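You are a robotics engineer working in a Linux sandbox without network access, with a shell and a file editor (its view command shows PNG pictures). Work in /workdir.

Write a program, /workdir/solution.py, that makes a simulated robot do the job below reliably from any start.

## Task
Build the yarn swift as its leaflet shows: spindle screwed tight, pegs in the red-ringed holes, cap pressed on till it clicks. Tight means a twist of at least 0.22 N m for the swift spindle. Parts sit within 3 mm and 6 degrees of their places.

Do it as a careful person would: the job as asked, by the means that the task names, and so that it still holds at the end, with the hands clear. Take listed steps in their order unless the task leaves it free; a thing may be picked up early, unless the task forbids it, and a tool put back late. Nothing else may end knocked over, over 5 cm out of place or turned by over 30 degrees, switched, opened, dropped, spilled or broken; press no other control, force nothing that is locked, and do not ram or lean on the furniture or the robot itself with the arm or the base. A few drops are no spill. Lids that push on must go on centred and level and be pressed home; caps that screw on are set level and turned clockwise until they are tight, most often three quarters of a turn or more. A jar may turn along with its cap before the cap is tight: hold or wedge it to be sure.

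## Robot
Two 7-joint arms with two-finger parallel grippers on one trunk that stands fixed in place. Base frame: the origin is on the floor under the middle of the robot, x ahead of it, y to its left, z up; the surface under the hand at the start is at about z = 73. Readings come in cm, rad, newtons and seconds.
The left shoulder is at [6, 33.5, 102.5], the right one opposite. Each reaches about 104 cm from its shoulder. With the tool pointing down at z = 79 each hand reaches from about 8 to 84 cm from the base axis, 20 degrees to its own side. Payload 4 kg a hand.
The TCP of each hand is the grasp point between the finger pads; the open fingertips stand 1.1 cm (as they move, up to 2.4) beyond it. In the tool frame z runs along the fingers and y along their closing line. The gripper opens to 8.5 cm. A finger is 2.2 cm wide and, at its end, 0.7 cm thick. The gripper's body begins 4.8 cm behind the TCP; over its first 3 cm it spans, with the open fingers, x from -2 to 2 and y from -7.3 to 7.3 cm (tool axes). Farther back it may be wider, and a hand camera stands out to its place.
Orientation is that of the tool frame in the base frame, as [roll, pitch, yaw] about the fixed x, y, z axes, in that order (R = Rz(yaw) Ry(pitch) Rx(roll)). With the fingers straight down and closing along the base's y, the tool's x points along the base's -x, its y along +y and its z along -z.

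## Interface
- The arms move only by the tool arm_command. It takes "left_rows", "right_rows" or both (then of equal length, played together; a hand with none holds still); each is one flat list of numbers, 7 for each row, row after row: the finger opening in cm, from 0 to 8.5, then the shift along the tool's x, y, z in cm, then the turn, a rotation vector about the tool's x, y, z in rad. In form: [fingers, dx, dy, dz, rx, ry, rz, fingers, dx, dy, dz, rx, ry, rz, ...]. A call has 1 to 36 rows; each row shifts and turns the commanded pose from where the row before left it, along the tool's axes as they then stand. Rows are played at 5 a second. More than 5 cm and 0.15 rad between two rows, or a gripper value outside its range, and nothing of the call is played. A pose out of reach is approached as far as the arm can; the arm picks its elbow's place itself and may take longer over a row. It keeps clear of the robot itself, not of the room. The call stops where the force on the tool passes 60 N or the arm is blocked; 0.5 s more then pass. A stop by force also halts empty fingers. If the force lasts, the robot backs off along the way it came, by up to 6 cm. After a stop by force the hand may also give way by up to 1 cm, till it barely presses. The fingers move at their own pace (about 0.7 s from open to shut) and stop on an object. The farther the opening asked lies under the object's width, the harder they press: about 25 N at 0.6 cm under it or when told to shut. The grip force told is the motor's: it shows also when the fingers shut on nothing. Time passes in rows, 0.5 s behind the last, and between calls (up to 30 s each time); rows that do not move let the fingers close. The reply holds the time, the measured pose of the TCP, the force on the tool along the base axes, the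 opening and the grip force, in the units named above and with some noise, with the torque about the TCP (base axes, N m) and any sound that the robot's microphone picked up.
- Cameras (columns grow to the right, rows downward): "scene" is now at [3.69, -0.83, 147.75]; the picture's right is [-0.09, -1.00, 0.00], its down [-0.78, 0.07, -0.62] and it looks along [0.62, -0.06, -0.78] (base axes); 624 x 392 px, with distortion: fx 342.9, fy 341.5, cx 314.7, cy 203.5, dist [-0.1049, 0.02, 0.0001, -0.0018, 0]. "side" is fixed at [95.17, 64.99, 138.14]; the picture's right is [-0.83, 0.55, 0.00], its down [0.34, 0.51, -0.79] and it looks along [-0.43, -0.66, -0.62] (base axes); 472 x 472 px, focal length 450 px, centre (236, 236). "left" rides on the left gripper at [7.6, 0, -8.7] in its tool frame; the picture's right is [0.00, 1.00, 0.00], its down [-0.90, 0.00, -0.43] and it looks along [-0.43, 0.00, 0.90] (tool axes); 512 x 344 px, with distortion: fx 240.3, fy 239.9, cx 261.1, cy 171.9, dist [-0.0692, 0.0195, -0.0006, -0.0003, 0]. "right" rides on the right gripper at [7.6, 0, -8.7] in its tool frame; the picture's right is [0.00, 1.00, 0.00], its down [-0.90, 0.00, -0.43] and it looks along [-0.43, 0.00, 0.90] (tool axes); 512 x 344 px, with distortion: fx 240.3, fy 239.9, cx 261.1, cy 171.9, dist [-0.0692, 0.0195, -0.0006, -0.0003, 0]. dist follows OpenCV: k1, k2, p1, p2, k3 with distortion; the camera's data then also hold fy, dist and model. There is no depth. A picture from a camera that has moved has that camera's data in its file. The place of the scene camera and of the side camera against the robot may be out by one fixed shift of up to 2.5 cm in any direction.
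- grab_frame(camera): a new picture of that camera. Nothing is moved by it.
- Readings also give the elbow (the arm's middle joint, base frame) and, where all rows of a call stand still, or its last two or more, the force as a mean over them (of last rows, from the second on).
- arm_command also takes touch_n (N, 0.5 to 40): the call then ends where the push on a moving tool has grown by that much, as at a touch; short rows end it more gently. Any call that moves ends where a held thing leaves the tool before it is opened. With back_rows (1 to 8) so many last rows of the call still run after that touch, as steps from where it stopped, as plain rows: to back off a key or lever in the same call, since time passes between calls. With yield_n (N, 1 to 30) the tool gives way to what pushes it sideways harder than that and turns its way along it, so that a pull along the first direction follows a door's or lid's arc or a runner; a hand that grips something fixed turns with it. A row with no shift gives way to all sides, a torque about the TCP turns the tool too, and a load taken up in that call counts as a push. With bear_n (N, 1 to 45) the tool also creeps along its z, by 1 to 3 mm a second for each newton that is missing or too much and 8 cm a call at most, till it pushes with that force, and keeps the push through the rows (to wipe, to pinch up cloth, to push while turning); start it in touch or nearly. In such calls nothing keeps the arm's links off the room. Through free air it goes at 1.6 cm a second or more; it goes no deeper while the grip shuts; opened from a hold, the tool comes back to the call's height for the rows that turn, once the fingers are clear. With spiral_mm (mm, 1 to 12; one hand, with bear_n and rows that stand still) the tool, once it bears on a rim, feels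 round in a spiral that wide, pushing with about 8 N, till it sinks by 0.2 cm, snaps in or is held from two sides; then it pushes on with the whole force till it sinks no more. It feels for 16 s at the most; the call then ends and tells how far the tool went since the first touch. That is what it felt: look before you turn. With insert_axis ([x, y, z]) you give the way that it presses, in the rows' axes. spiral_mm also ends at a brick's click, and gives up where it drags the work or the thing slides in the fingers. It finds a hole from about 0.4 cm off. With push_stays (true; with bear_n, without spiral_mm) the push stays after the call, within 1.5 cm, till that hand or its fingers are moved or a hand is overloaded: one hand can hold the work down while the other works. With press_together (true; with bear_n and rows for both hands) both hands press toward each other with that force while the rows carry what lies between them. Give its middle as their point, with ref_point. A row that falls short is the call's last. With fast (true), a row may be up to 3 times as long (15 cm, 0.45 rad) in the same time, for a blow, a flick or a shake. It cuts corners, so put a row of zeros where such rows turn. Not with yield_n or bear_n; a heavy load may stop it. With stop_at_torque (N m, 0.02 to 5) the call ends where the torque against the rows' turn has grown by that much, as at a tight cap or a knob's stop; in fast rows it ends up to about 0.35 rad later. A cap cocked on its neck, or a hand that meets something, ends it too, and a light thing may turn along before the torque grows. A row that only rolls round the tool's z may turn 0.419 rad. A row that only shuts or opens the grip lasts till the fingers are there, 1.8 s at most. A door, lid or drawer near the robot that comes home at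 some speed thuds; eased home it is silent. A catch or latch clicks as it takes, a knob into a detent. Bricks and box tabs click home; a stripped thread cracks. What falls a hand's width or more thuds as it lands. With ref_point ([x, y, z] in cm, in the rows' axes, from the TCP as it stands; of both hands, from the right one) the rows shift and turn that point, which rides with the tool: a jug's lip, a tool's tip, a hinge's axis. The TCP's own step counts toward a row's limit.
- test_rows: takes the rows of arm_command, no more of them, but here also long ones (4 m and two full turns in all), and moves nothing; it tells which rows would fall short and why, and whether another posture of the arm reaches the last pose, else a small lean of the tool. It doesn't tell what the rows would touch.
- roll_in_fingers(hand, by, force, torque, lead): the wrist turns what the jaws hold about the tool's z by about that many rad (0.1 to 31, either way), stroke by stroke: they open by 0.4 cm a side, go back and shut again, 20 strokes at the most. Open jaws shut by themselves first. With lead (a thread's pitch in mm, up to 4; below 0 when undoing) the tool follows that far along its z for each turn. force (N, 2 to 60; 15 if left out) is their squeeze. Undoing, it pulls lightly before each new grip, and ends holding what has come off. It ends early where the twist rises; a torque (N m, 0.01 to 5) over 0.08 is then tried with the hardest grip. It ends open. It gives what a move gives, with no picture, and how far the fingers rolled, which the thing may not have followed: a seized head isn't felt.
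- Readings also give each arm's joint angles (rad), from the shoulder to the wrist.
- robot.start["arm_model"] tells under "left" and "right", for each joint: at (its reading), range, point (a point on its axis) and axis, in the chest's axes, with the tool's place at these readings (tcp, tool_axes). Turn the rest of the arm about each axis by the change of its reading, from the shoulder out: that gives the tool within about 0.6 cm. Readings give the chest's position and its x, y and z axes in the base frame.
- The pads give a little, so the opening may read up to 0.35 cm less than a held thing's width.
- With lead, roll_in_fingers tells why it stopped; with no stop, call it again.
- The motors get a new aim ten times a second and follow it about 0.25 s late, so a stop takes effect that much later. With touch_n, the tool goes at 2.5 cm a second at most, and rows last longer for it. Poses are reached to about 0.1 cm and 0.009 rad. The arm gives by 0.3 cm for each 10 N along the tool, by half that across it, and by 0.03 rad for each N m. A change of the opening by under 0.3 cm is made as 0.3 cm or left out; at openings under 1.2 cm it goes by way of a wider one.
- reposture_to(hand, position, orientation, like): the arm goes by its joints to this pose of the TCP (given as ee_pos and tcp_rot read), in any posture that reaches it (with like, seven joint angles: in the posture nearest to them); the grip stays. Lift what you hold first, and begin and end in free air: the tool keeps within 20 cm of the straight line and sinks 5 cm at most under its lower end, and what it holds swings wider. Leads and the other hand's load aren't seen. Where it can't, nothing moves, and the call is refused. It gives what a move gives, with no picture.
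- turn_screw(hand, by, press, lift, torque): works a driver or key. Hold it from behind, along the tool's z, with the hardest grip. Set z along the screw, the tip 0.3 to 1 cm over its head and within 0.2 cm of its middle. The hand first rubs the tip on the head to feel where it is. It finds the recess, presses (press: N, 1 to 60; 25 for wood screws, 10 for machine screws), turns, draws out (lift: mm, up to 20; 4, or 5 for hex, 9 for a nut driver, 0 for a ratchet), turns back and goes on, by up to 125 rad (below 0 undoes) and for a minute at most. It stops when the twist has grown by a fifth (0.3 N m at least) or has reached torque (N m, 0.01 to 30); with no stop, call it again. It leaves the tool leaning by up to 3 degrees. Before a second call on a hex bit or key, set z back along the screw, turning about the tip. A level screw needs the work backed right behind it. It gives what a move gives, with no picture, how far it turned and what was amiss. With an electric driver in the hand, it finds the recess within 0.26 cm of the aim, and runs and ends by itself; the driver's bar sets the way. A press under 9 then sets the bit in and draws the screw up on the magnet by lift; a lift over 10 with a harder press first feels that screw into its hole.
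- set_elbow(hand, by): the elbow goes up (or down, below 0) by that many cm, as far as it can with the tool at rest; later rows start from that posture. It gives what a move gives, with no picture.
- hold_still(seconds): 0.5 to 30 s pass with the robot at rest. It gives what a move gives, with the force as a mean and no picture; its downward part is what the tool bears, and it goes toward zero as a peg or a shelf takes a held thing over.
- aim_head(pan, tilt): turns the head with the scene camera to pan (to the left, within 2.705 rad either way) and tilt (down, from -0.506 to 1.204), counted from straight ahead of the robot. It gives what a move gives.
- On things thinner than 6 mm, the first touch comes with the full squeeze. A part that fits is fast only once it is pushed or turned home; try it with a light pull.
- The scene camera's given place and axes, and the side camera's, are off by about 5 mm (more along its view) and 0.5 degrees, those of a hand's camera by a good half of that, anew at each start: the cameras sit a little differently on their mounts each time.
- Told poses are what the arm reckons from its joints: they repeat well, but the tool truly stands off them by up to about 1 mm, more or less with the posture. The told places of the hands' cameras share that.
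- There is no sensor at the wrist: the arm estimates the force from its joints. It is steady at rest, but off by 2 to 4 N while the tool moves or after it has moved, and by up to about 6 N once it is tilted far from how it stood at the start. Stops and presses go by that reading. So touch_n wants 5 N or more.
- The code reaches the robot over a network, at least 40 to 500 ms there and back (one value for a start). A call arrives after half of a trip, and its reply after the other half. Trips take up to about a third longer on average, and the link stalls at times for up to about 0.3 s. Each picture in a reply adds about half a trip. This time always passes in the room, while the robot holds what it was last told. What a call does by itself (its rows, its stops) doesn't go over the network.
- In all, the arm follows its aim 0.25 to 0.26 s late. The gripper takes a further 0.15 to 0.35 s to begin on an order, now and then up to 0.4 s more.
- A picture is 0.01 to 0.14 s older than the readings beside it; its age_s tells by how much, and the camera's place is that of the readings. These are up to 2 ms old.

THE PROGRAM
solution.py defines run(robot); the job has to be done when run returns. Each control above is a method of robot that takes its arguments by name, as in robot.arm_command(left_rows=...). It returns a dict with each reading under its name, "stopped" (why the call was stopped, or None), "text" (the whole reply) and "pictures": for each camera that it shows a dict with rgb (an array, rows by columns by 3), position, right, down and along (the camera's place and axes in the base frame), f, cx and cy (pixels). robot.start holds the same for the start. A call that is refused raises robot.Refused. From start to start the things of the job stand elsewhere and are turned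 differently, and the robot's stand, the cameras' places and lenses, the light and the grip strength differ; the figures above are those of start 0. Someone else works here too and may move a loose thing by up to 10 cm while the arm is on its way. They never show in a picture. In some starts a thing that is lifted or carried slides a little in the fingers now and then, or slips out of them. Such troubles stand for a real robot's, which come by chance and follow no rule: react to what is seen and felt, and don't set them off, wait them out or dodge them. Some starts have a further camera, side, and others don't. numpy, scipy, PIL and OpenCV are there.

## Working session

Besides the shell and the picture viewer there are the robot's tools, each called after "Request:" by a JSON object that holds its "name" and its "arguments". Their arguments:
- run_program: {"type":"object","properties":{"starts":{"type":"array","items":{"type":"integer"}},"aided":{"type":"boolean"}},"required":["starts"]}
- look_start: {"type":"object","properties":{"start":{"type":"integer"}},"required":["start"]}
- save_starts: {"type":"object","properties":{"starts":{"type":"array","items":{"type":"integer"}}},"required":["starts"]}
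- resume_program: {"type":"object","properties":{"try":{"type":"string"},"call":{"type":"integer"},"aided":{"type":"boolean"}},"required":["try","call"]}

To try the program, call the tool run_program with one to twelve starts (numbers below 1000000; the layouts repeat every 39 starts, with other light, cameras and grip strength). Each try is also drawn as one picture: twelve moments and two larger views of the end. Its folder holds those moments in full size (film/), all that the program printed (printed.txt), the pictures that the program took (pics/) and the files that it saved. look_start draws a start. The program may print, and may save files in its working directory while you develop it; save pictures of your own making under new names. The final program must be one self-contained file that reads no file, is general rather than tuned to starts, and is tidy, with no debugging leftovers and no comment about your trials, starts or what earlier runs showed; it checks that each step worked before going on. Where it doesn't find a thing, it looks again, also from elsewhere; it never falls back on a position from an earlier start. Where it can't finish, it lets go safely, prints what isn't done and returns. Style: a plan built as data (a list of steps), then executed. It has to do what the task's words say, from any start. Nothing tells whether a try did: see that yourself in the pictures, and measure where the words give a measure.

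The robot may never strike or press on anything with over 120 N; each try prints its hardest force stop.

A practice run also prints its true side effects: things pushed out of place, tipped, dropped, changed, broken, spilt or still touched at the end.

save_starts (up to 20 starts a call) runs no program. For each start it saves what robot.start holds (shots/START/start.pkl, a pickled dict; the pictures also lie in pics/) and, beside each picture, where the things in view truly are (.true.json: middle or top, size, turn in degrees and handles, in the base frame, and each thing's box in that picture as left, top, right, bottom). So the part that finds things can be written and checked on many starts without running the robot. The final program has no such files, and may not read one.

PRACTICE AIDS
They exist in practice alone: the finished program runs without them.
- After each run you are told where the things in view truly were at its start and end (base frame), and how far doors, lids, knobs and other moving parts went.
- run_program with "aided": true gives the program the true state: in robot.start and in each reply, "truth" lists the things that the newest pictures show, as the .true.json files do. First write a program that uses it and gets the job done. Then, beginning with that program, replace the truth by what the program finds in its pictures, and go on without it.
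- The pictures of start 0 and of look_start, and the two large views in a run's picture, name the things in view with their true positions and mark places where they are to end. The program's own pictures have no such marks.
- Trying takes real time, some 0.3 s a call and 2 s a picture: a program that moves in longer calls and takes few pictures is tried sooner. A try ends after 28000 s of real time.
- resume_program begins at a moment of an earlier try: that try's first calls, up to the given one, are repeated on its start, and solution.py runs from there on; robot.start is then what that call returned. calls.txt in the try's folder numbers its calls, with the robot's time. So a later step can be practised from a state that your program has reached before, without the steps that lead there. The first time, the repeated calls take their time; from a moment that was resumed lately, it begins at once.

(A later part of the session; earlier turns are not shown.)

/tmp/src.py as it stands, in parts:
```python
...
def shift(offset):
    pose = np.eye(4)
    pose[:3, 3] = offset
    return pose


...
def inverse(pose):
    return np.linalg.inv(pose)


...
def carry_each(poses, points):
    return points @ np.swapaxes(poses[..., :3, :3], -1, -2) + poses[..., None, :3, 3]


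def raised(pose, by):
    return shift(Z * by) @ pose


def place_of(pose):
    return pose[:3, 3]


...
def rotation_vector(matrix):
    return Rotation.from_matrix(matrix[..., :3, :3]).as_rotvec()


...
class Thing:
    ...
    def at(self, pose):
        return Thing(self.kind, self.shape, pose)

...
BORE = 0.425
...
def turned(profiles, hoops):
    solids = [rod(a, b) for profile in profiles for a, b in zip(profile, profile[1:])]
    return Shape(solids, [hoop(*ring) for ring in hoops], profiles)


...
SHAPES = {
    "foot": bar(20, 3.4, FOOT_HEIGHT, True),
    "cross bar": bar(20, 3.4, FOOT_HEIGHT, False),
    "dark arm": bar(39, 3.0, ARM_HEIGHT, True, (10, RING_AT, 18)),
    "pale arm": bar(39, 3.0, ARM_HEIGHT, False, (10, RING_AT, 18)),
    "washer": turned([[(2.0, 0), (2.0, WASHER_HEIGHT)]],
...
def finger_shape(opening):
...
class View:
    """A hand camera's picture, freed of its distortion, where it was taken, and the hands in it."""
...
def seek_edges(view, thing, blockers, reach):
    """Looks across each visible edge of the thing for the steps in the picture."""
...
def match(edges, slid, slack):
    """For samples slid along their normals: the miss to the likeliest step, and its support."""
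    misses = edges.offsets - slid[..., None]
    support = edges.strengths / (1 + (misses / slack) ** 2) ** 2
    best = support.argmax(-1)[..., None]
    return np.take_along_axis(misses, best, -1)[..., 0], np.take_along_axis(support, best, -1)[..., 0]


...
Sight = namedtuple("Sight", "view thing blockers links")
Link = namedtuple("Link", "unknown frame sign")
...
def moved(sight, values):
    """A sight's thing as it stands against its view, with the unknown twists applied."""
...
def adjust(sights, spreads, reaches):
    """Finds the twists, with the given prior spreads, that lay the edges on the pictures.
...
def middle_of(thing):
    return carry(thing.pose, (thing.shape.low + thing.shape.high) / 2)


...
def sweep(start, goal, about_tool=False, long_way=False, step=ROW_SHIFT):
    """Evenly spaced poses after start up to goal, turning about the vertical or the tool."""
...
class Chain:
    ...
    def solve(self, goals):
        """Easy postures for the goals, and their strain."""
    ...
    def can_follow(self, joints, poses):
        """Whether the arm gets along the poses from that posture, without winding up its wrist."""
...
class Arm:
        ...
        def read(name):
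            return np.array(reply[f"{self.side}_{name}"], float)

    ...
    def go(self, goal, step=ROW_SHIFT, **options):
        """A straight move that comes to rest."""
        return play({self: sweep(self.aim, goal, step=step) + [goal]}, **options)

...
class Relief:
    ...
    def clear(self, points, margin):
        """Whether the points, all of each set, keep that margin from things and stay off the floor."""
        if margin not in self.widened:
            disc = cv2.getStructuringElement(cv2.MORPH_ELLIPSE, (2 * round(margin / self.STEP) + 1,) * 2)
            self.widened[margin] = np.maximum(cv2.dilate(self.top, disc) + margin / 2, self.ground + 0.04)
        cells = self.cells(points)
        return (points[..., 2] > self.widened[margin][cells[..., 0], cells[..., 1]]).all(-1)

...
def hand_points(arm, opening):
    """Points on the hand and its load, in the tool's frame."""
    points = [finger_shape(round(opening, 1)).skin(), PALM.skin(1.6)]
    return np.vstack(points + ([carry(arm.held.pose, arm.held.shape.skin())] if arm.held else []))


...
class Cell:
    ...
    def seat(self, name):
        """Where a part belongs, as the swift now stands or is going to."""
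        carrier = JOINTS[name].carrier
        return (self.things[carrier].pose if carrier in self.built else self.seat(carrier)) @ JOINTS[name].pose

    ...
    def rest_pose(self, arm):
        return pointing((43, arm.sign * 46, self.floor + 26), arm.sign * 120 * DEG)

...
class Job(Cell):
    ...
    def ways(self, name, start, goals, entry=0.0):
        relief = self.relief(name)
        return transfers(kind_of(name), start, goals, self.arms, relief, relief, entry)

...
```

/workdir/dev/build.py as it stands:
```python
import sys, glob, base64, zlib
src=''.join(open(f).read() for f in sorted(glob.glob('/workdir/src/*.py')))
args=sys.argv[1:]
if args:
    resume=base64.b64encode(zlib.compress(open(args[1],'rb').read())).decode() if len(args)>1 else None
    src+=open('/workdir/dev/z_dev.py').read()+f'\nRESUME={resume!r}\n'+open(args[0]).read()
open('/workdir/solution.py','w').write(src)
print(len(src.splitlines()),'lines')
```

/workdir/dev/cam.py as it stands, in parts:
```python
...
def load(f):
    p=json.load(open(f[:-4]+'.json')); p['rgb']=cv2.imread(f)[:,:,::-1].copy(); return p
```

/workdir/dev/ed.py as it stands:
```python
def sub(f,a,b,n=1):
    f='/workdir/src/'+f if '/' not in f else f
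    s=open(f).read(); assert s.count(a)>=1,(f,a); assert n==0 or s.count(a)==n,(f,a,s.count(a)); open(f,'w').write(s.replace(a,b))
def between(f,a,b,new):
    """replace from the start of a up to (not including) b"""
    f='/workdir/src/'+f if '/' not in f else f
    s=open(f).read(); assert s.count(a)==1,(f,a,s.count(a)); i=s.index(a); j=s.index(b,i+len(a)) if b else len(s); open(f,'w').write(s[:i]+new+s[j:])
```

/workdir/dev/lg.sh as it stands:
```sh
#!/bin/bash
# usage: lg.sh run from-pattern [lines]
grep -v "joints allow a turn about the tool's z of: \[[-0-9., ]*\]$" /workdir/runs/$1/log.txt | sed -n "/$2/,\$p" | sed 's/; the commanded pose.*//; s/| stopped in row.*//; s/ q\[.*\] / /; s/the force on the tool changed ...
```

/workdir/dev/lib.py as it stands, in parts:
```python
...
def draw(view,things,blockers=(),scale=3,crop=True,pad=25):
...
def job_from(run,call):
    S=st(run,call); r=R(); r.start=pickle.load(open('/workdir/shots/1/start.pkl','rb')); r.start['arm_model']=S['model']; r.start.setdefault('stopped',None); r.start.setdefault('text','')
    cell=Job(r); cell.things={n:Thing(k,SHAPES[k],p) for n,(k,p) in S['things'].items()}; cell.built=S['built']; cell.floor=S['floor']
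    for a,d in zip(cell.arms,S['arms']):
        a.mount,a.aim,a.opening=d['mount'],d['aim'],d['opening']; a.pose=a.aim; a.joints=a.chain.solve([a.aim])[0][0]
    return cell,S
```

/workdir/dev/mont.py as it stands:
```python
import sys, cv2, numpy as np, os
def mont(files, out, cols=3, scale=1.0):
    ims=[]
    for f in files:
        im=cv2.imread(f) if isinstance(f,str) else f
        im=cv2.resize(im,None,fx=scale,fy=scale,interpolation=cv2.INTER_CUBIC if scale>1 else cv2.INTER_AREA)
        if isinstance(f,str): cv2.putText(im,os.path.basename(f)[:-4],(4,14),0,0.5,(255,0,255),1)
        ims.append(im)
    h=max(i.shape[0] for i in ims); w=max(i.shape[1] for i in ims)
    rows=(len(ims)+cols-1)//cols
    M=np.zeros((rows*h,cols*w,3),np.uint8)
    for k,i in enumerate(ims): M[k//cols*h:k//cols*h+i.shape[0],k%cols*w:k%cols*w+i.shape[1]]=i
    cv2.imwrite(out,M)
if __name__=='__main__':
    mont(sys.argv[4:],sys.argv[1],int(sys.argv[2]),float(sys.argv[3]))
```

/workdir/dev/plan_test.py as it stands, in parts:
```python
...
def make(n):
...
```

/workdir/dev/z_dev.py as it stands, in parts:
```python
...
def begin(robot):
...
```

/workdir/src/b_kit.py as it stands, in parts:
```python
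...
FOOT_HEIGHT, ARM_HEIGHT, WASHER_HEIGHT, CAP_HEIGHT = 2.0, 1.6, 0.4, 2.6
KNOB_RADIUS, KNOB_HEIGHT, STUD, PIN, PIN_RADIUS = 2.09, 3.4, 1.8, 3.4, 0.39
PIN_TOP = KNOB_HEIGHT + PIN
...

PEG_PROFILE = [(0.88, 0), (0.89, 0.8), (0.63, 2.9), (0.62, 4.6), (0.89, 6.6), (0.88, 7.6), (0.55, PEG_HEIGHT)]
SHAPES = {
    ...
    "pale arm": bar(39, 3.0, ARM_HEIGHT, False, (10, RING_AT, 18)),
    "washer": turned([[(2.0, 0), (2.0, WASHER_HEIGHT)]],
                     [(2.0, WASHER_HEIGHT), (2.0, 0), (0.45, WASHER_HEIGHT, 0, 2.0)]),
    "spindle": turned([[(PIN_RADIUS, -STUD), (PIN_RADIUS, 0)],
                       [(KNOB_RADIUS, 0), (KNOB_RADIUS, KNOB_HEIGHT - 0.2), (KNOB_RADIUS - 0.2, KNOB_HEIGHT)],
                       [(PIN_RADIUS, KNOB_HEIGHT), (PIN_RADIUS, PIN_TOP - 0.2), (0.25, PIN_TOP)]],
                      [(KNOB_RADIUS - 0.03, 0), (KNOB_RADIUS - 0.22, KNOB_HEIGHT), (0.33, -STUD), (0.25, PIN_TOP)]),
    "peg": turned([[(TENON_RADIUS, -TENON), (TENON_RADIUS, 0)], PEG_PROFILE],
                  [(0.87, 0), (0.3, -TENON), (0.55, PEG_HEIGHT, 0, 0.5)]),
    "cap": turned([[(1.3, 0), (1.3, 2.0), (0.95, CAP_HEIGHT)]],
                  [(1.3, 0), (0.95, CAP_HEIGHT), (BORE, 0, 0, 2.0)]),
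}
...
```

```bash
cd /workdir && cat > /tmp/b.py <<'E'
exec(open('/workdir/dev/lib.py').read())
import re
run='013_start5'; calls=sorted(int(f.split('_')[-1][:-4]) for f in glob.glob(f'/workdir/runs/{run}/state_*.pkl')); print(calls)
job,S=job_from(run,calls[-2])
L,Rr=job.arms
way=job.ways('peg 4',job.things['peg 4'].pose,[job.seat('peg 4')],1.4)[0]; print(way.cost,way.arm.side)
spin,grip=way.hold; tool=raised(job.things['peg 4'].pose@spin@grip,3)
Rr.pose=Rr.aim=tool; Rr.joints=Rr.chain.solve([tool])[0][0]; Rr.width=1.76; Rr.opening=1
Rr.held=job.things.pop('peg 4').at(inverse(grip))
L.pose=L.aim=job.rest_pose(L); L.joints=L.chain.solve([L.aim])[0][0]
goal=raised(way.goal@grip,2.8); print(goal)
relief=job.relief(); points=hand_points(Rr,1.8)
start=tool; ends=(start[2,3],goal[2,3])
for over in (0,2,4,6,9,12,16,20):
    height=min(ends)+over; up,down=raised(start,max(height-ends[0],0)),raised(goal,max(height-ends[1],0))
    checked=np.array([up]+sweep(up,down,False,False,1.5))
    poses=sweep(start,up,step=2.5)+sweep(up,down)+sweep(down,goal,step=2.5)
    print(over,height,relief.clear(carry_each(checked,points)-0.6*Z,1.6).astype(int),Rr.chain.can_follow(Rr.joints,poses),Rr.chain.solve([down]))
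E
python3 /tmp/b.py; grep -n "no free way" -B12 runs/013_start7/log.txt | grep -v "joints allow" | head -16 | cut -c1-200;  grep -n "no free way" -B6 runs/013_start8/log.txt | grep -v "joints allow" | head -8 | cut -c1-200
```

```text
[13, 24, 54, 73, 91, 125, 149, 170, 193, 216, 237, 255]
1.3221425999160326 right
[[ 0.807  0.487  0.334 72.774]
 [ 0.45  -0.873  0.187 14.404]
 [ 0.383 -0.    -0.924 91.68 ]
 [ 0.     0.     0.     1.   ]]
0 86.08040481385952 [1 1 1 1 1 1 1 1 1 1 1 1 1 1 1 0 0 0 0 0 0 0 0 1 1 1 1 1 0 0 0 0] True (array([[ 0.542,  1.217, -0.68 ,  0.347,  0.732,  1.269, -0.26 ]]), array([0.565]))
2 88.08040481385952 [1 1 1 1 1 1 1 1 1 1 1 1 1 1 1 0 0 0 0 0 0 0 1 1 1 1 1 1 0 0 0 0] True (array([[ 0.542,  1.217, -0.68 ,  0.347,  0.732,  1.269, -0.26 ]]), array([0.565]))
4 90.08040481385952 [1 1 1 1 1 1 1 1 1 1 1 1 1 1 1 0 0 0 0 0 0 0 1 1 1 1 1 1 0 0 0 0] True (array([[ 0.542,  1.217, -0.68 ,  0.347,  0.732,  1.269, -0.26 ]]), array([0.565]))
6 92.08040481385952 [1 1 1 1 1 1 1 1 1 1 1 1 1 1 1 0 0 0 0 0 0 1 1 1 1 1 1 1 1 1 1 1] True (array([[ 0.546,  1.217, -0.68 ,  0.331,  0.73 ,  1.281, -0.254]]), array([0.663]))
9 95.08040481385952 [1 1 1 1 1 1 1 1 1 1 1 1 1 1 1 1 0 0 0 0 1 1 1 1 1 1 1 1 1 1 1 1] True (array([[ 0.593,  1.234, -0.674,  0.16 ,  0.719,  1.395, -0.185]]), array([2.25]))
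12 98.08040481385952 [1 1 1 1 1 1 1 1 1 1 1 1 1 1 1 1 0 0 0 0 1 1 1 1 1 1 1 1 1 1 1 1] True (array([[ 0.651,  1.265, -0.659,  0.12 ,  0.711,  1.533, -0.094]]), array([inf]))
16 102.08040481385952 [1 1 1 1 1 1 1 1 1 1 1 1 1 1 1 1 1 1 1 1 1 1 1 1 1 1 1 1 1 1 1 1] False (array([[ 0.757,  1.347, -0.623,  0.12 ,  0.727,  1.768,  0.073]]), array([inf]))
20 106.08040481385952 [1 1 1 1 1 1 1 1 1 1 1 1 1 1 1 1 1 1 1 1 1 1 1 1 1 1 1 1 1 1 1 1] False (array([[ 0.863,  1.476, -0.502,  0.12 ,  0.853,  2.261,  0.57 ]]), array([inf]))
255-  #119 look right pic36
256-locate dark arm 
257-     fit19 locate [ 0.085 -0.098  0.    -0.     0.    -0.003] dark:319/363
258-  #120 t385.7 arm_com r n2  p[38.79, 20.9, 80.55] w5.24 F[0.2, -0.8, 0.7] M[0.19, -0.01, -0.04]  
259-  #121 t388.3 arm_com r n10 {'touch_n': 8} p[38.82, 20.89, 76.52] w5.24 F[1.1, -1.7, 2.7] M[0.08, 0.21, 0.03] q[0.7, 1.2, -0.9, 1.1, 0.9, 1.2, 0.1] 
261-  #122 t390.1 arm_com r n1  p[38.82, 20.9, 76.53] w2.99 F[1.1, -1.8, 2.5] M[0.07, 0.2, -0.02]  
262-  #123 t391.7 arm_com r n5  p[38.78, 20.88, 79.6] w2.99 F[1.1, -1.1, -3.1] M[0.18, 0.09, -0.21]  
263-bring_over right dark arm
264-travel right 
265-park left
266-  #124 t394.8 arm_com l n5  p[51.89, -1.54, 105.81] w5.03 F[-2.2, -3.1, 0.4] M[0.43, -0.3, 0.16]  
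267:  SETBACK in travel: the right hand has no free way
268:  SETBACK in bring_over: the right hand has no free way
269:  SETBACK in fit: the right hand has no free way
479-  #218 t644.9 arm_com r n1  p[63.68, -21.65, 82.98] w1.78 F[-0.3, 1.2, 1.4] M[-0.2, -0.12, -0.05]  
480-  #219 t646.8 arm_com r n5  p[63.72, -21.62, 86.05] w1.78 F[0.1, 1.8, -0.7] M[-0.29, -0.17, -0.05]  
481-bring_over right peg 3
482-travel right 
483-park left
484-  #220 t650.0 arm_com l n9  p[43.05, 45.98, 100.04] w8.51 F[1.1, -1.8, -1.0] M[0.24, 0.11, -0.14] q[-0.8, 0.3, -0.6, 1.7, 0.2, 1.2, 1.2] 
485:  SETBACK in travel: the right hand has no free way
486:  SETBACK in bring_over: the right hand has no free way
```

```bash
cd /workdir && cat > /tmp/a.py <<'E'
exec(open('/workdir/dev/lib.py').read())
O={}
for n,l in pickle.load(open('/tmp/obs.pkl','rb')).items():
    O[n]=[]
    for d,p,k in l:
        v=View.__new__(View); v.__dict__.update(d); v.hands=[Thing('fingers',finger_shape(abs(w)),v.tool) for w in v.hands]; v.image=v.smooth; O[n].append((v,p,k))
def score(name,shape,show=False):
    tot=0; ims=[]
    for v,p,k in O[name]:
        t=Thing(name,shape,p); sp={'board':(0.3,0.3,0.05,0,0,0.03),'seat':(0.1,0.1,0.05,0.002,0.002,0),'hand':(0.1,0.1,0.1,0.008,0.008,0.008)}[k]
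        fr=shift(middle_of(t)); s=Sight(v,t,v.hands,[Link(0,fr,1)]); val,sc=adjust([s],[sp],(4,3,2))
        t2=moved(s,val); e=seek_edges(v,t2,v.hands,2)
        if e is None: continue
        sup=match(e,np.zeros(len(e.points)),0.9)[1]; tot+=sup@e.weights/e.weights.sum()-0.01*((val[0]/np.maximum(sp,1e-5))**2).sum()
        if show: print(k,val.round(3),round(sup@e.weights/e.weights.sum(),2)); im=draw(v,[t2],scale=8,pad=5); ims.append(cv2.resize(im,None,fx=300/max(im.shape),fy=300/max(im.shape)))
    if show: mont(ims,'/tmp/m.png',6)
    return tot/len(O[name])
def search(name,make,x,steps):
    x=np.array(x,float); best=score(name,make(*x)); print(best)
    for sc in (1,0.5,0.5,0.25):
        for i in range(len(x)):
            for sg in (1,-1):
                while True:
                    y=x.copy(); y[i]+=sg*sc*steps[i]
                    try: s=score(name,make(*y))
                    except Exception as e: s=-1
                    if s>best: best,x=s,y
                    else: break
        print(best,x.round(3),flush=True)
    return x
E
cat /tmp/a.py > dev/shapefit.py; cat >> /tmp/a.py <<'E'
print(score('cap',SHAPES['cap']))
def cap(r0,z1,r1,z2,r2,r3,h): return turned([[(r0,0),(r1,z1),(r2,z2),(r3,h)]],[(r0,0),(r3,h),(BORE,0,0,2.0)])
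x=search('cap',cap,(1.2,1.0,1.28,2.0,1.28,1.0,2.6),(0.04,0.3,0.03,0.15,0.03,0.04,0.05))
score('cap',cap(*x),True)
E
time python3 /tmp/a.py
```

```text
0.48768927576246934
0.6589747305824345
0.6935133399702758 [1.2  0.4  1.28 2.   1.28 1.   2.55]
0.7538810521201379 [1.24  0.25  1.295 2.    1.28  1.    2.475]
0.7699574336906255 [1.26  0.1   1.295 2.    1.28  1.    2.45 ]
0.7804554470154416 [1.25  0.1   1.295 1.962 1.28  1.    2.45 ]
board [[-0.009  0.027 -0.002 -0.    -0.     0.   ]] 0.83
hand [[-0.042 -0.024 -0.063 -0.001  0.     0.   ]] 0.81
board [[-0.016 -0.003  0.013 -0.     0.     0.   ]] 0.85
hand [[ 0.073 -0.009 -0.016  0.002  0.001 -0.   ]] 0.83
board [[ 0.001  0.011  0.004 -0.     0.    -0.   ]] 0.75
hand [[-0.081 -0.024 -0.015 -0.001 -0.    -0.   ]] 0.8
board [[-0.013  0.01   0.004 -0.    -0.    -0.   ]] 0.82
hand [[ 0.034 -0.008 -0.022  0.    -0.001 -0.   ]] 0.83
seat [[-0.004  0.041  0.011  0.    -0.     0.   ]] 0.75
seat [[ 0.161 -0.022  0.054  0.     0.     0.   ]] 0.66
seat [[ 0.005 -0.013 -0.008  0.     0.     0.   ]] 0.76
seat [[ 0.043 -0.023  0.007  0.    -0.    -0.   ]] 0.77
seat [[-0.024 -0.026  0.013  0.    -0.    -0.   ]] 0.83
seat [[ 0.157 -0.048  0.052 -0.     0.    -0.   ]] 0.68
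seat [[ 0.001  0.017 -0.001 -0.    -0.     0.   ]] 0.9
seat [[ 0.073  0.01   0.009 -0.    -0.     0.   ]] 0.73
real	0m7.792s
user	0m7.754s
sys	0m0.266s
```

View /tmp/m.png

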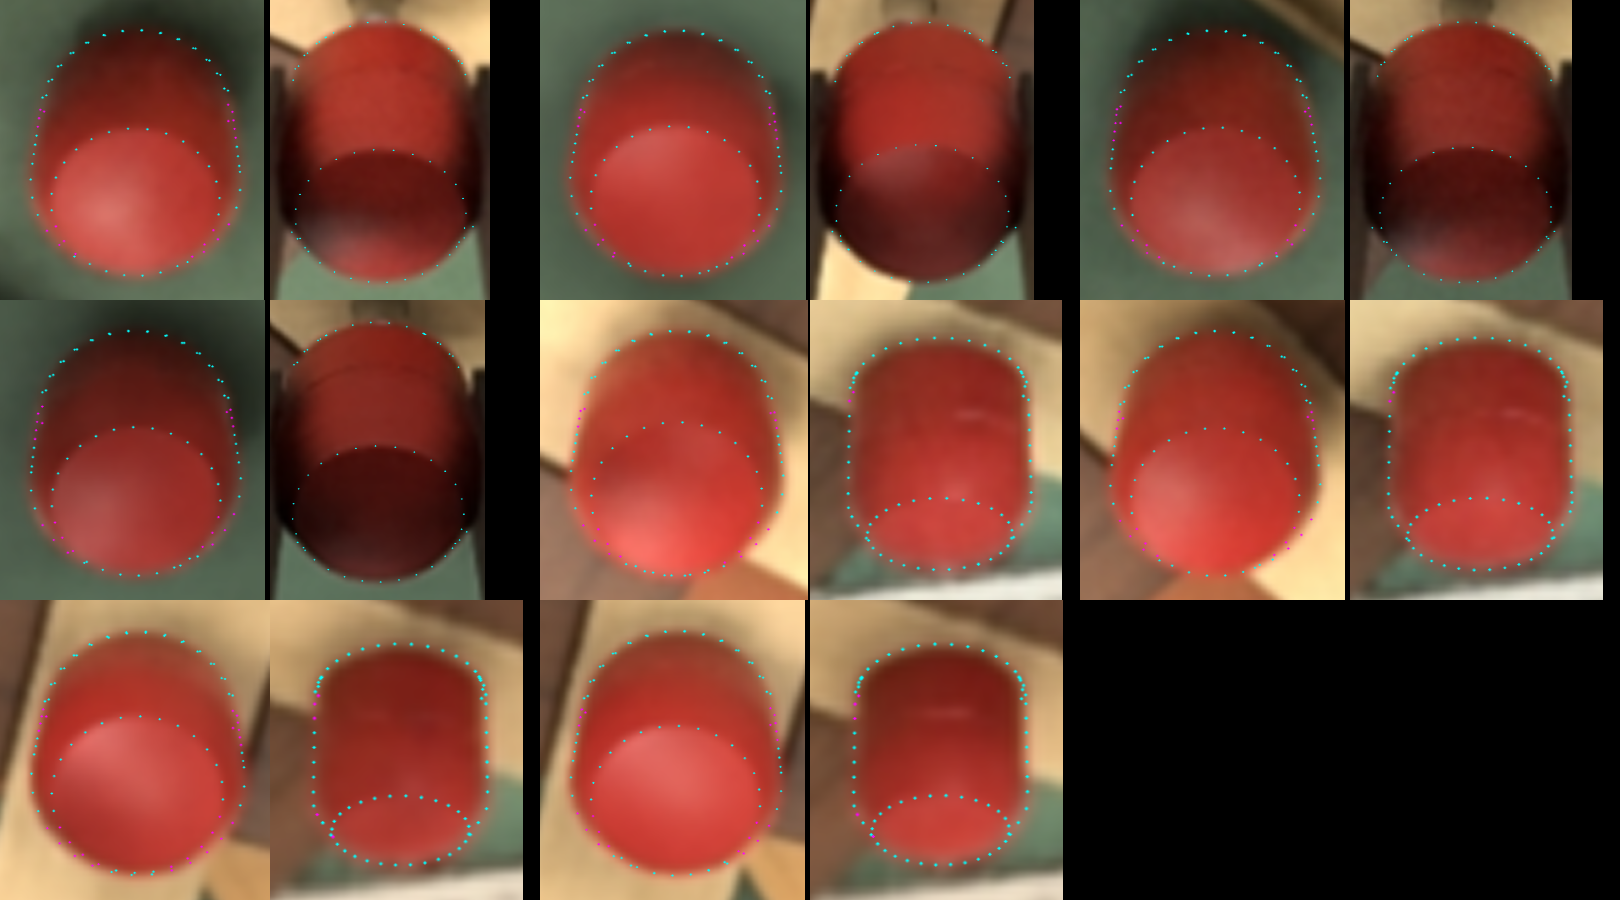

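```bash
cd /workdir && cat dev/shapefit.py > /tmp/a.py; cat >> /tmp/a.py <<'E'
print(score('washer',SHAPES['washer']))
def washer(r,h,b): return turned([[(r,0),(r,h)]],[(r,h),(r,0),(b,h,0,2.0)])
x=search('washer',washer,(2.0,0.4,0.45),(0.03,0.04,0.03))
print(score('spindle',SHAPES['spindle']))
def spindle(rs,stud,R,H,ch,cr,rp,top,th,tr,sr,z0): return turned([[(rs,-stud),(rs,0)],[(R,z0),(R,H-ch),(R-cr,H)],[(rp,H),(rp,top-th),(tr,top)]],[(R,z0),(R-cr,H),(sr,-stud),(tr,top)])
x=search('spindle',spindle,(0.39,1.8,2.07,3.4,0.2,0.2,0.39,6.8,0.2,0.25,0.33,0),(0.03,0.06,0.03,0.05,0.08,0.05,0.02,0.06,0.08,0.05,0.04,0.04))
score('spindle',spindle(*x),True)
E
time python3 /tmp/a.py
```

```text
0.6134205334322937
0.6134205334322937
0.6535917103887673 [2.   0.32 0.48]
0.6569389235318658 [2.    0.34  0.495]
0.6569389235318658 [2.    0.34  0.495]
0.6594825897427072 [2.    0.35  0.488]
0.4607524410170697
0.4719506013480491
0.5361471585008182 [0.6  1.86 2.01 3.4  0.12 0.2  0.39 6.8  0.2  0.25 0.33 0.08]
0.54117094605562 [0.615 1.92  2.025 3.425 0.16  0.2   0.39  6.8   0.16  0.25  0.35  0.1  ]
0.5444677789957459 [0.63  1.8   2.01  3.425 0.2   0.2   0.39  6.8   0.16  0.25  0.39  0.1  ]
0.54745424413795 [0.63  1.8   2.01  3.425 0.18  0.188 0.395 6.785 0.18  0.25  0.39  0.09 ]
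board [[ 0.005 -0.041  0.007  0.     0.    -0.009]] 0.51
hand [[-0.035  0.057  0.002  0.    -0.     0.   ]] 0.6
board [[-0.087  0.143  0.031  0.     0.     0.01 ]] 0.32
hand [[-0.058 -0.08   0.001  0.002  0.002  0.   ]] 0.24
board [[ 0.021 -0.002  0.027  0.    -0.     0.003]] 0.52
hand [[-0.082  0.045  0.002 -0.003  0.004 -0.   ]] 0.61
seat [[ 0.047 -0.059  0.002  0.    -0.    -0.   ]] 0.63
seat [[ 0.102 -0.017  0.005  0.     0.     0.   ]] 0.7
seat [[-0.005 -0.03   0.006 -0.     0.    -0.   ]] 0.64
seat [[-0.031  0.022 -0.008 -0.     0.     0.   ]] 0.56
seat [[ 0.026 -0.007  0.016 -0.    -0.     0.   ]] 0.69
seat [[ 0.082 -0.043  0.055 -0.     0.     0.   ]] 0.63
seat [[ 0.02  -0.055  0.011 -0.    -0.    -0.   ]] 0.66
seat [[-0.003 -0.075  0.02  -0.     0.     0.   ]] 0.55
seat [[-0.005  0.025  0.003  0.    -0.     0.   ]] 0.42
seat [[-0.066 -0.076  0.071 -0.    -0.    -0.   ]] 0.61
real	0m22.971s
user	0m22.351s
sys	0m0.247s
```

View /tmp/m.png

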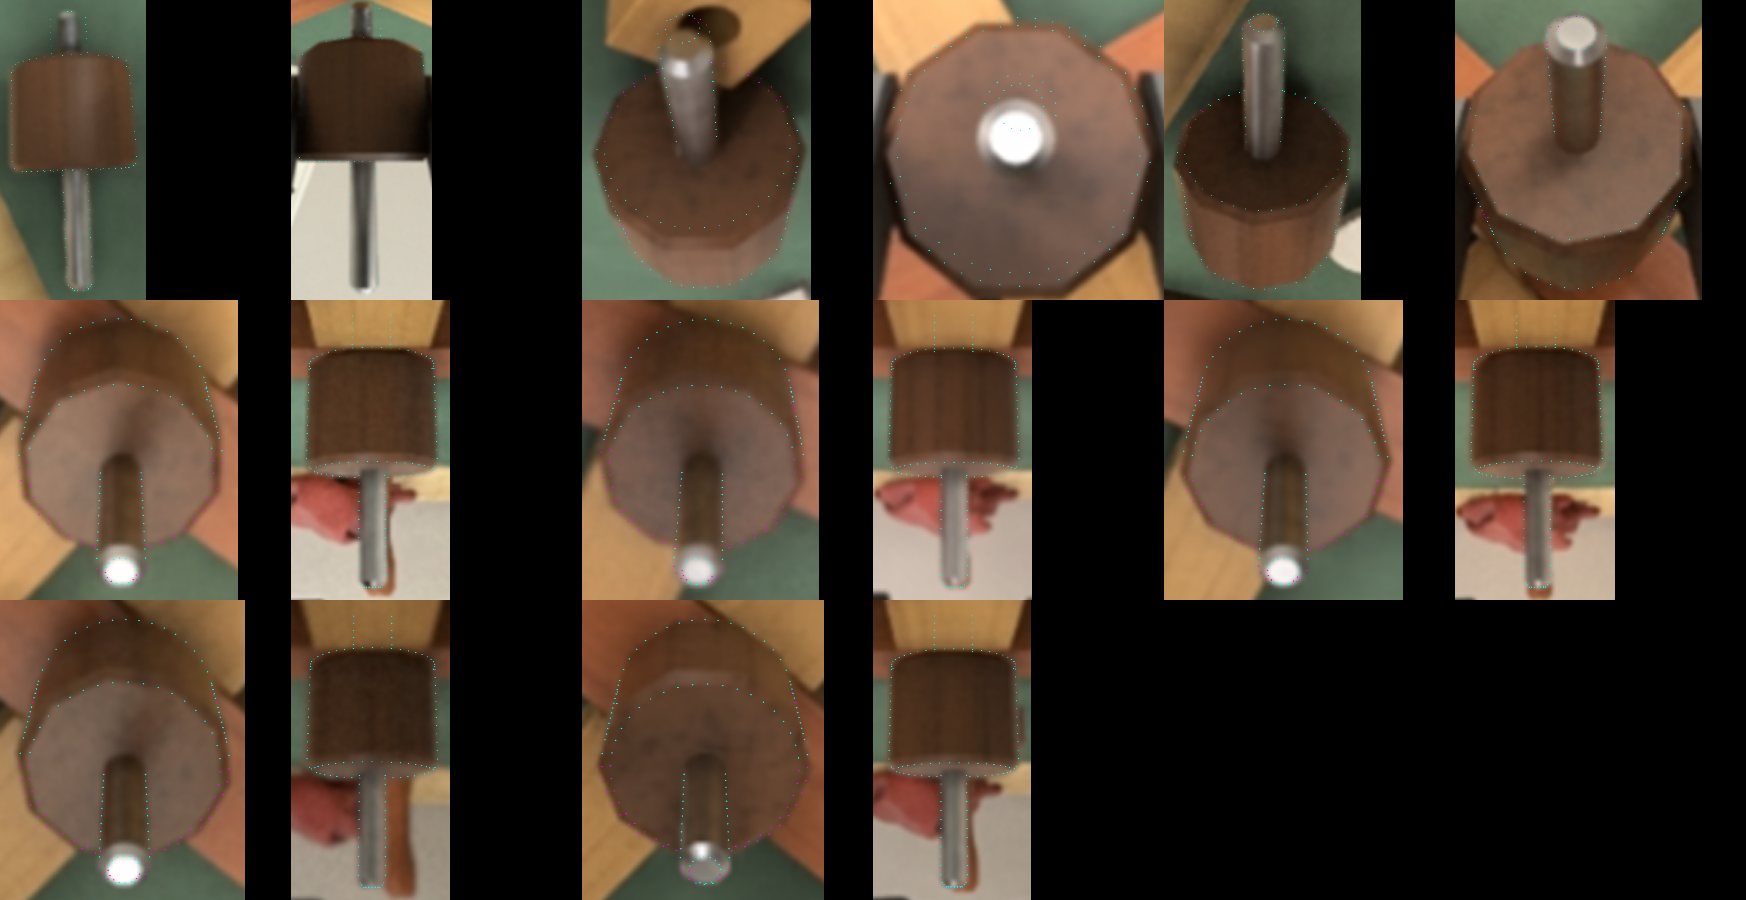

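```bash
cd /workdir && python3 - <<'E'
exec(open('/workdir/dev/ed.py').read())
B='b_kit.py'
between(B,'    "washer": turned(','    "peg": turned(','''    "washer": turned([[(2.0, 0), (2.0, WASHER_HEIGHT)]],
                     [(1.99, WASHER_HEIGHT - 0.03), (2.0, 0), (0.48, WASHER_HEIGHT, 0, 2.0)]),
    "spindle": turned([[(PIN_RADIUS, -STUD), (PIN_RADIUS, 0)], KNOB_PROFILE,
                       [(PIN_RADIUS, KNOB_HEIGHT), (PIN_RADIUS, PIN_TOP - 0.18), (0.25, PIN_TOP)]],
                      [KNOB_PROFILE[0], KNOB_PROFILE[-1], (0.35, -STUD), (0.25, PIN_TOP)]),
''')
sub(B,'''    "cap": turned([[(1.3, 0), (1.3, 2.0), (0.95, CAP_HEIGHT)]],
                  [(1.3, 0), (0.95, CAP_HEIGHT), (BORE, 0, 0, 2.0)]),''','''    "cap": turned([[(1.28, 0), (1.28, 1.97), (1.0, 2.45)]], [(1.27, 0), (1.0, 2.45), (BORE, 0, 0, 2.0)]),''')
sub(B,'PEG_PROFILE = [','KNOB_PROFILE = [(1.87, 0), (2.03, 0.18), (2.03, KNOB_HEIGHT - 0.18), (1.84, KNOB_HEIGHT)]\nPEG_PROFILE = [')
sub(B,'KNOB_RADIUS, KNOB_HEIGHT, STUD, PIN, PIN_RADIUS = 2.09, 3.4, 1.8, 3.4, 0.39','KNOB_HEIGHT, STUD, PIN, PIN_RADIUS = 3.4, 1.8, 3.4, 0.39')
E
grep -n KNOB_RADIUS src/*.py
cat dev/shapefit.py > /tmp/a.py; cat >> /tmp/a.py <<'E'
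O['spindle']=[o for n,o in enumerate(O['spindle']) if n not in (2,3)]
print(score('spindle',SHAPES['spindle']), score('cap',SHAPES['cap']), score('washer',SHAPES['washer']))
def spindle(R,H,ch,cr,c0,r0,stud): 
    K=[(R-r0,0),(R,c0),(R,H-ch),(R-cr,H)]
    return turned([[(0.39,-stud),(0.39,0)],K,[(0.39,H),(0.39,6.62),(0.25,6.8)]],[K[0],K[-1],(0.35,-stud),(0.25,6.8)])
x=search('spindle',spindle,(2.03,3.4,0.18,0.19,0.18,0.16,1.8),(0.03,0.05,0.08,0.05,0.08,0.05,0.05))
E
time python3 /tmp/a.py
```

```text
0.5789870920664931 0.7534694523555556 0.6611833190746306
0.578987092066493
0.5866286770981911 [2.03 3.45 0.18 0.19 0.18 0.26 1.8 ]
0.5923535590930477 [2.015 3.45  0.14  0.19  0.18  0.26  1.8  ]
0.5923535590930477 [2.015 3.45  0.14  0.19  0.18  0.26  1.8  ]
0.5923535590930477 [2.015 3.45  0.14  0.19  0.18  0.26  1.8  ]
real	0m8.178s
user	0m8.202s
sys	0m0.067s
```

```bash
cd /workdir && f() { dev/lg.sh $1 "$2" $3 | sed 's/\] \[.*\] \([a-z]*:\)/] .. \1/' | cut -c1-190; }; f 013_start2 "^bring_over.*cross bar" 32; echo; f 013_start2 "^bring_over.*dark arm" 30 | grep -v "^find_again\|^locate\|^search\|^watch"; echo; f 013_start5 "^bring_over.*washer" 32 | grep -v "^find_again\|^locate\|^search\|^watch"
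```

```text
bring_over left cross bar
park right
  #32 t76.6 r n13  p[43.0, -46.0, 99.87] w4.44 F[0.3, 0.5, 0.2] M[-0.09, 0.32, -0.1] 
  #33 t79.6 l n12  p[56.99, 4.37, 78.73] w3.4 F[0.8, -0.8, -1.1] M[0.23, 0.28, 0.15] 
watch right 
  #34 t85.1 r n23  p[58.35, -7.86, 91.13] w8.52 F[-1.1, 0.3, -1.1] M[-0.01, -0.19, -0.08] 
compare cross bar    
     fit4 compare [-0.043 -0.009  0.084 -0.001 -0.004 -0.002] .. cros:80/95 foot:90/95 cros:135/146 foot:112/126
  #37 t86.9 l n3  p[57.13, 4.31, 77.78] w3.4 F[-0.6, -1.1, 0.4] M[0.12, 0.11, 0.14]  
compare cross bar    
     fit5 compare [-0.    -0.    -0.005 -0.001 -0.    -0.   ] .. cros:81/96 foot:92/97 cros:134/143 foot:89/112
  #40 t88.4 l n2  p[57.05, 4.35, 77.73] w3.4 F[-0.3, -1.4, 0.5] M[0.37, 0.14, 0.08]  
  #41 t89.4 l n2  p[57.05, 4.34, 77.78] w3.4 F[-0.2, -1.1, 0.5] M[0.34, 0.16, 0.16]  
  #42 t90.4 l n2  p[57.16, 4.38, 77.79] w3.4 F[-0.4, -2.1, 1.0] M[0.33, 0.09, 0.19]  
  #43 t92.3 l n12 {'touch_n': 6} p[57.13, 4.28, 77.25] w3.4 F[-1.0, 0.1, 0.5] M[0.1, -0.01, 0.23] stopped in row 7: TOUCH
  SETBACK in fit: the cross bar did not go in
recover cross bar
  #44 t94.1 l n6  p[57.19, 4.29, 82.34] w3.4 F[0.1, -0.8, -1.1] M[0.14, 0.04, 0.1]  
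  #45 t96.0 r n6  p[58.34, -7.87, 96.19] w8.52 F[-1.5, 1.3, -0.5] M[-0.11, -0.18, -0.27]  
search  
watch right   
  #46 t101.6 r n24  p[57.8, -9.46, 88.24] w8.52 F[-0.4, 1.5, -1.5] M[-0.13, -0.07, -0.05] 
find_again foot 
locate foot 
     fit6 locate [-0.04  -0.015  0.024  0.    -0.     0.002] foot:97/108
fit cross bar
bring_over left cross bar
  #48 t103.2 l n4  p[57.07, 4.22, 78.93] w3.4 F[-0.9, 0.8, 0.4] M[-0.12, -0.06, 0.13]  
watch right 
  #49 t108.9 r n24  p[58.21, -7.94, 91.14] w8.52 F[-0.8, 1.3, -1.3] M[0.05, -0.1, -0.23] 
compare cross bar    
     fit7 compare [ 0.001  0.     0.007  0.    -0.001  0.001] .. cros:81/96 foot:89/94 cros:137/146 foot:111/126

bring_over left dark arm
  #164 t461.6 l n15  p[58.86, 6.69, 86.67] w3.0 F[-0.9, -0.4, -1.2] M[0.12, -0.07, 0.08] 
  #165 t465.5 r n13  p[50.11, -2.18, 95.55] w8.52 F[-1.1, 1.7, -0.6] M[-0.24, -0.19, -0.07] 
compare dark arm    
     fit29 compare [-0.037  0.005  0.159 -0.002 -0.028  0.   ] .. dark:137/180 foot:62/70 cros:65/70 
  #168 t467.6 l n3  p[58.91, 6.74, 85.67] w3.0 F[2.1, -0.8, -0.9] M[0.13, 0.41, 0.17]  
  #169 t468.6 l n2  p[58.84, 6.66, 85.73] w3.0 F[2.0, -0.1, -0.4] M[0.05, 0.43, 0.19]  
  #170 t469.6 l n2  p[58.82, 6.68, 85.66] w3.0 F[1.5, -0.2, 0.5] M[0.06, 0.36, 0.21]  
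compare dark arm    
     fit30 compare [-0.014 -0.002  0.005 -0.001  0.001 -0.   ] .. dark:135/180 foot:61/70 cros:67/73 
  #173 t471.6 l n2  p[58.9, 6.74, 85.74] w3.0 F[0.4, 0.6, -1.4] M[-0.04, 0.15, 0.17]  
  #174 t473.8 l n25 {'touch_n': 6} p[58.94, 6.73, 85.18] w3.0 F[0.0, -0.9, 0.3] M[0.28, 0.22, 0.2] stopped in row 8: TOUCH
  SETBACK in fit: the dark arm did not go in
recover dark arm
  #175 t475.7 l n6  p[58.89, 6.72, 90.2] w3.0 F[-0.2, 0.2, -3.0] M[0.01, 0.07, 0.18]  
  #176 t477.5 r n6  p[50.03, -2.18, 100.59] w8.52 F[-1.0, 1.3, -1.7] M[-0.23, -0.29, -0.18]  
  #177 t482.3 r n20  p[55.69, -16.31, 88.73] w8.52 F[-0.4, 1.9, -1.1] M[-0.2, -0.12, -0.09] 
     fit31 locate [-0.062  0.019 -0.031 -0.     0.     0.002] .. foot:84/92 cros:96/104 spin:64/102 wash:56/68
fit dark arm
bring_over left dark arm
  #179 t484.1 l n4  p[58.73, 6.68, 86.77] w3.0 F[-0.1, -1.4, -0.8] M[0.25, 0.1, 0.19]  
  #180 t489.0 r n20  p[50.07, -2.19, 95.57] w8.52 F[0.5, 0.7, -1.2] M[-0.17, -0.12, -0.03] 
compare dark arm    
     fit32 compare [ 0.01   0.001  0.146 -0.001 -0.031  0.001] .. dark:132/174 foot:65/72 cros:66/71 

bring_over left washer
park right
  #98 t384.8 r n19  p[42.91, -45.91, 99.99] w5.19 F[1.0, -0.6, 0.3] M[0.25, 0.07, -0.17] 
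  #99 t389.1 l n17  p[63.08, 4.93, 85.92] w3.87 F[-0.9, -1.7, 0.5] M[0.16, -0.02, -0.09] 
  #100 t392.6 r n12  p[59.59, -6.38, 84.96] w8.47 F[-0.2, 0.0, 0.7] M[0.02, 0.14, 0.19] 
compare washer    
     fit18 compare [-0.124  0.004  0.062 -0.     0.009 -0.   ] .. wash:49/78 foot:71/80 cros:73/81 sp
  #103 t395.7 l n3  p[63.04, 4.83, 85.06] w3.87 F[-1.2, -1.8, -1.2] M[0.14, -0.12, -0.16]  
  #104 t397.0 l n2  p[62.91, 4.92, 85.03] w3.87 F[-0.7, -1.8, -2.6] M[0.17, -0.15, -0.13]  
  #105 t398.2 l n2  p[62.91, 4.93, 85.02] w3.87 F[-0.6, -1.7, -2.7] M[0.15, -0.14, -0.14]  
compare washer    
     fit19 compare [-0.018 -0.01   0.037 -0.001 -0.004  0.   ] .. wash:53/79 foot:74/86 cros:73/82 sp
  #108 t401.0 l n2  p[63.02, 4.86, 85.03] w3.87 F[-1.4, -0.6, -2.0] M[0.13, -0.25, -0.09]  
  #109 t403.4 l n24 {'touch_n': 6} p[63.02, 4.83, 84.39] w3.87 F[-2.4, 0.3, -0.5] M[-0.03, -0.52, 0.0] stopped in row 8: TOUCH
  SETBACK in fit: the washer did not go in
recover washer
  #110 t405.5 l n6  p[63.02, 4.81, 89.39] w3.87 F[-0.4, 0.8, -2.5] M[-0.08, -0.21, -0.05]  
  #111 t407.6 r n6  p[59.57, -6.37, 89.99] w8.47 F[0.2, -0.3, -0.9] M[0.22, 0.14, 0.07]  
  #112 t409.4 r n4  p[59.1, -8.97, 87.95] w8.47 F[0.5, -0.3, 0.2] M[0.07, 0.23, 0.18]  
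     fit20 locate [ 0.118  0.028  0.031  0.     0.    -0.001] .. foot:57/71 cros:94/102 spin:54/100
fit washer
bring_over left washer
  #114 t411.8 l n4  p[63.1, 4.89, 86.22] w3.87 F[-1.2, 0.4, -1.6] M[-0.09, -0.23, 0.02]  
  #115 t413.6 r n4  p[59.73, -6.45, 85.01] w8.47 F[0.4, -0.1, -0.4] M[0.19, 0.0, 0.05]  
compare washer    
     fit21 compare [ 0.     0.015 -0.009 -0.001 -0.002 -0.   ] .. wash:50/78 foot:72/84 cros:73/82 sp
```

```bash
cd /workdir && ls runs/013_start2/state_* | head -3; cat > dev/x2.py <<'E'
def run(robot):
    spy, job, first = begin(robot)
    a = job.arms[0]; a.aim = a.pose; a.opening = 2.6
    def show(tag):
        off = inverse(a.aim) @ a.pose
        print(tag, (place_of(a.pose) - place_of(a.aim)).round(2), (a.aim[:3,:3] @ rotation_vector(off) * 1000).round(0))
    a.go(raised(a.aim, 4.0)); show('up')
    for k in range(2): a.go(a.aim); show('still')
    for k in range(6): a.go(raised(a.aim, -0.3), step=0.15); show('down .3')
    for k in range(3):
        a.go(raised(a.aim, 0.6)); show('up .6')
        a.go(raised(a.aim, -0.6), step=0.15); show('down .6')
    a.go(raised(a.aim, 2.0)); show('up')
    for d in ((0.1,0),(0,0.1),(-0.1,0),(0,-0.1),(0.05,0.05),(-0.05,-0.05)):
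        a.go(shift([*d,-0.3]) @ a.aim, step=0.15); show(f'down+{d}')
    a.go(raised(a.aim, 2.0)); show('up')
    for k in range(4): a.go(raised(a.aim, -0.5), step=0.15, touch_n=6); show('touch .5')
E
python3 dev/build.py dev/x2.py runs/013_start2/state_24.pkl
```

```text
runs/013_start2/state_109.pkl
runs/013_start2/state_127.pkl
runs/013_start2/state_14.pklTraceback (most recent call last):
  File "/workdir/dev/build.py", line 5, in <module>
    resume=base64.b64encode(zlib.compress(open(args[1],'rb').read())).decode() if len(args)>1 else None
                                          ~~~~^^^^^^^^^^^^^^
FileNotFoundError: [Errno 2] No such file or directory: 'runs/013_start2/state_24.pkl'
```

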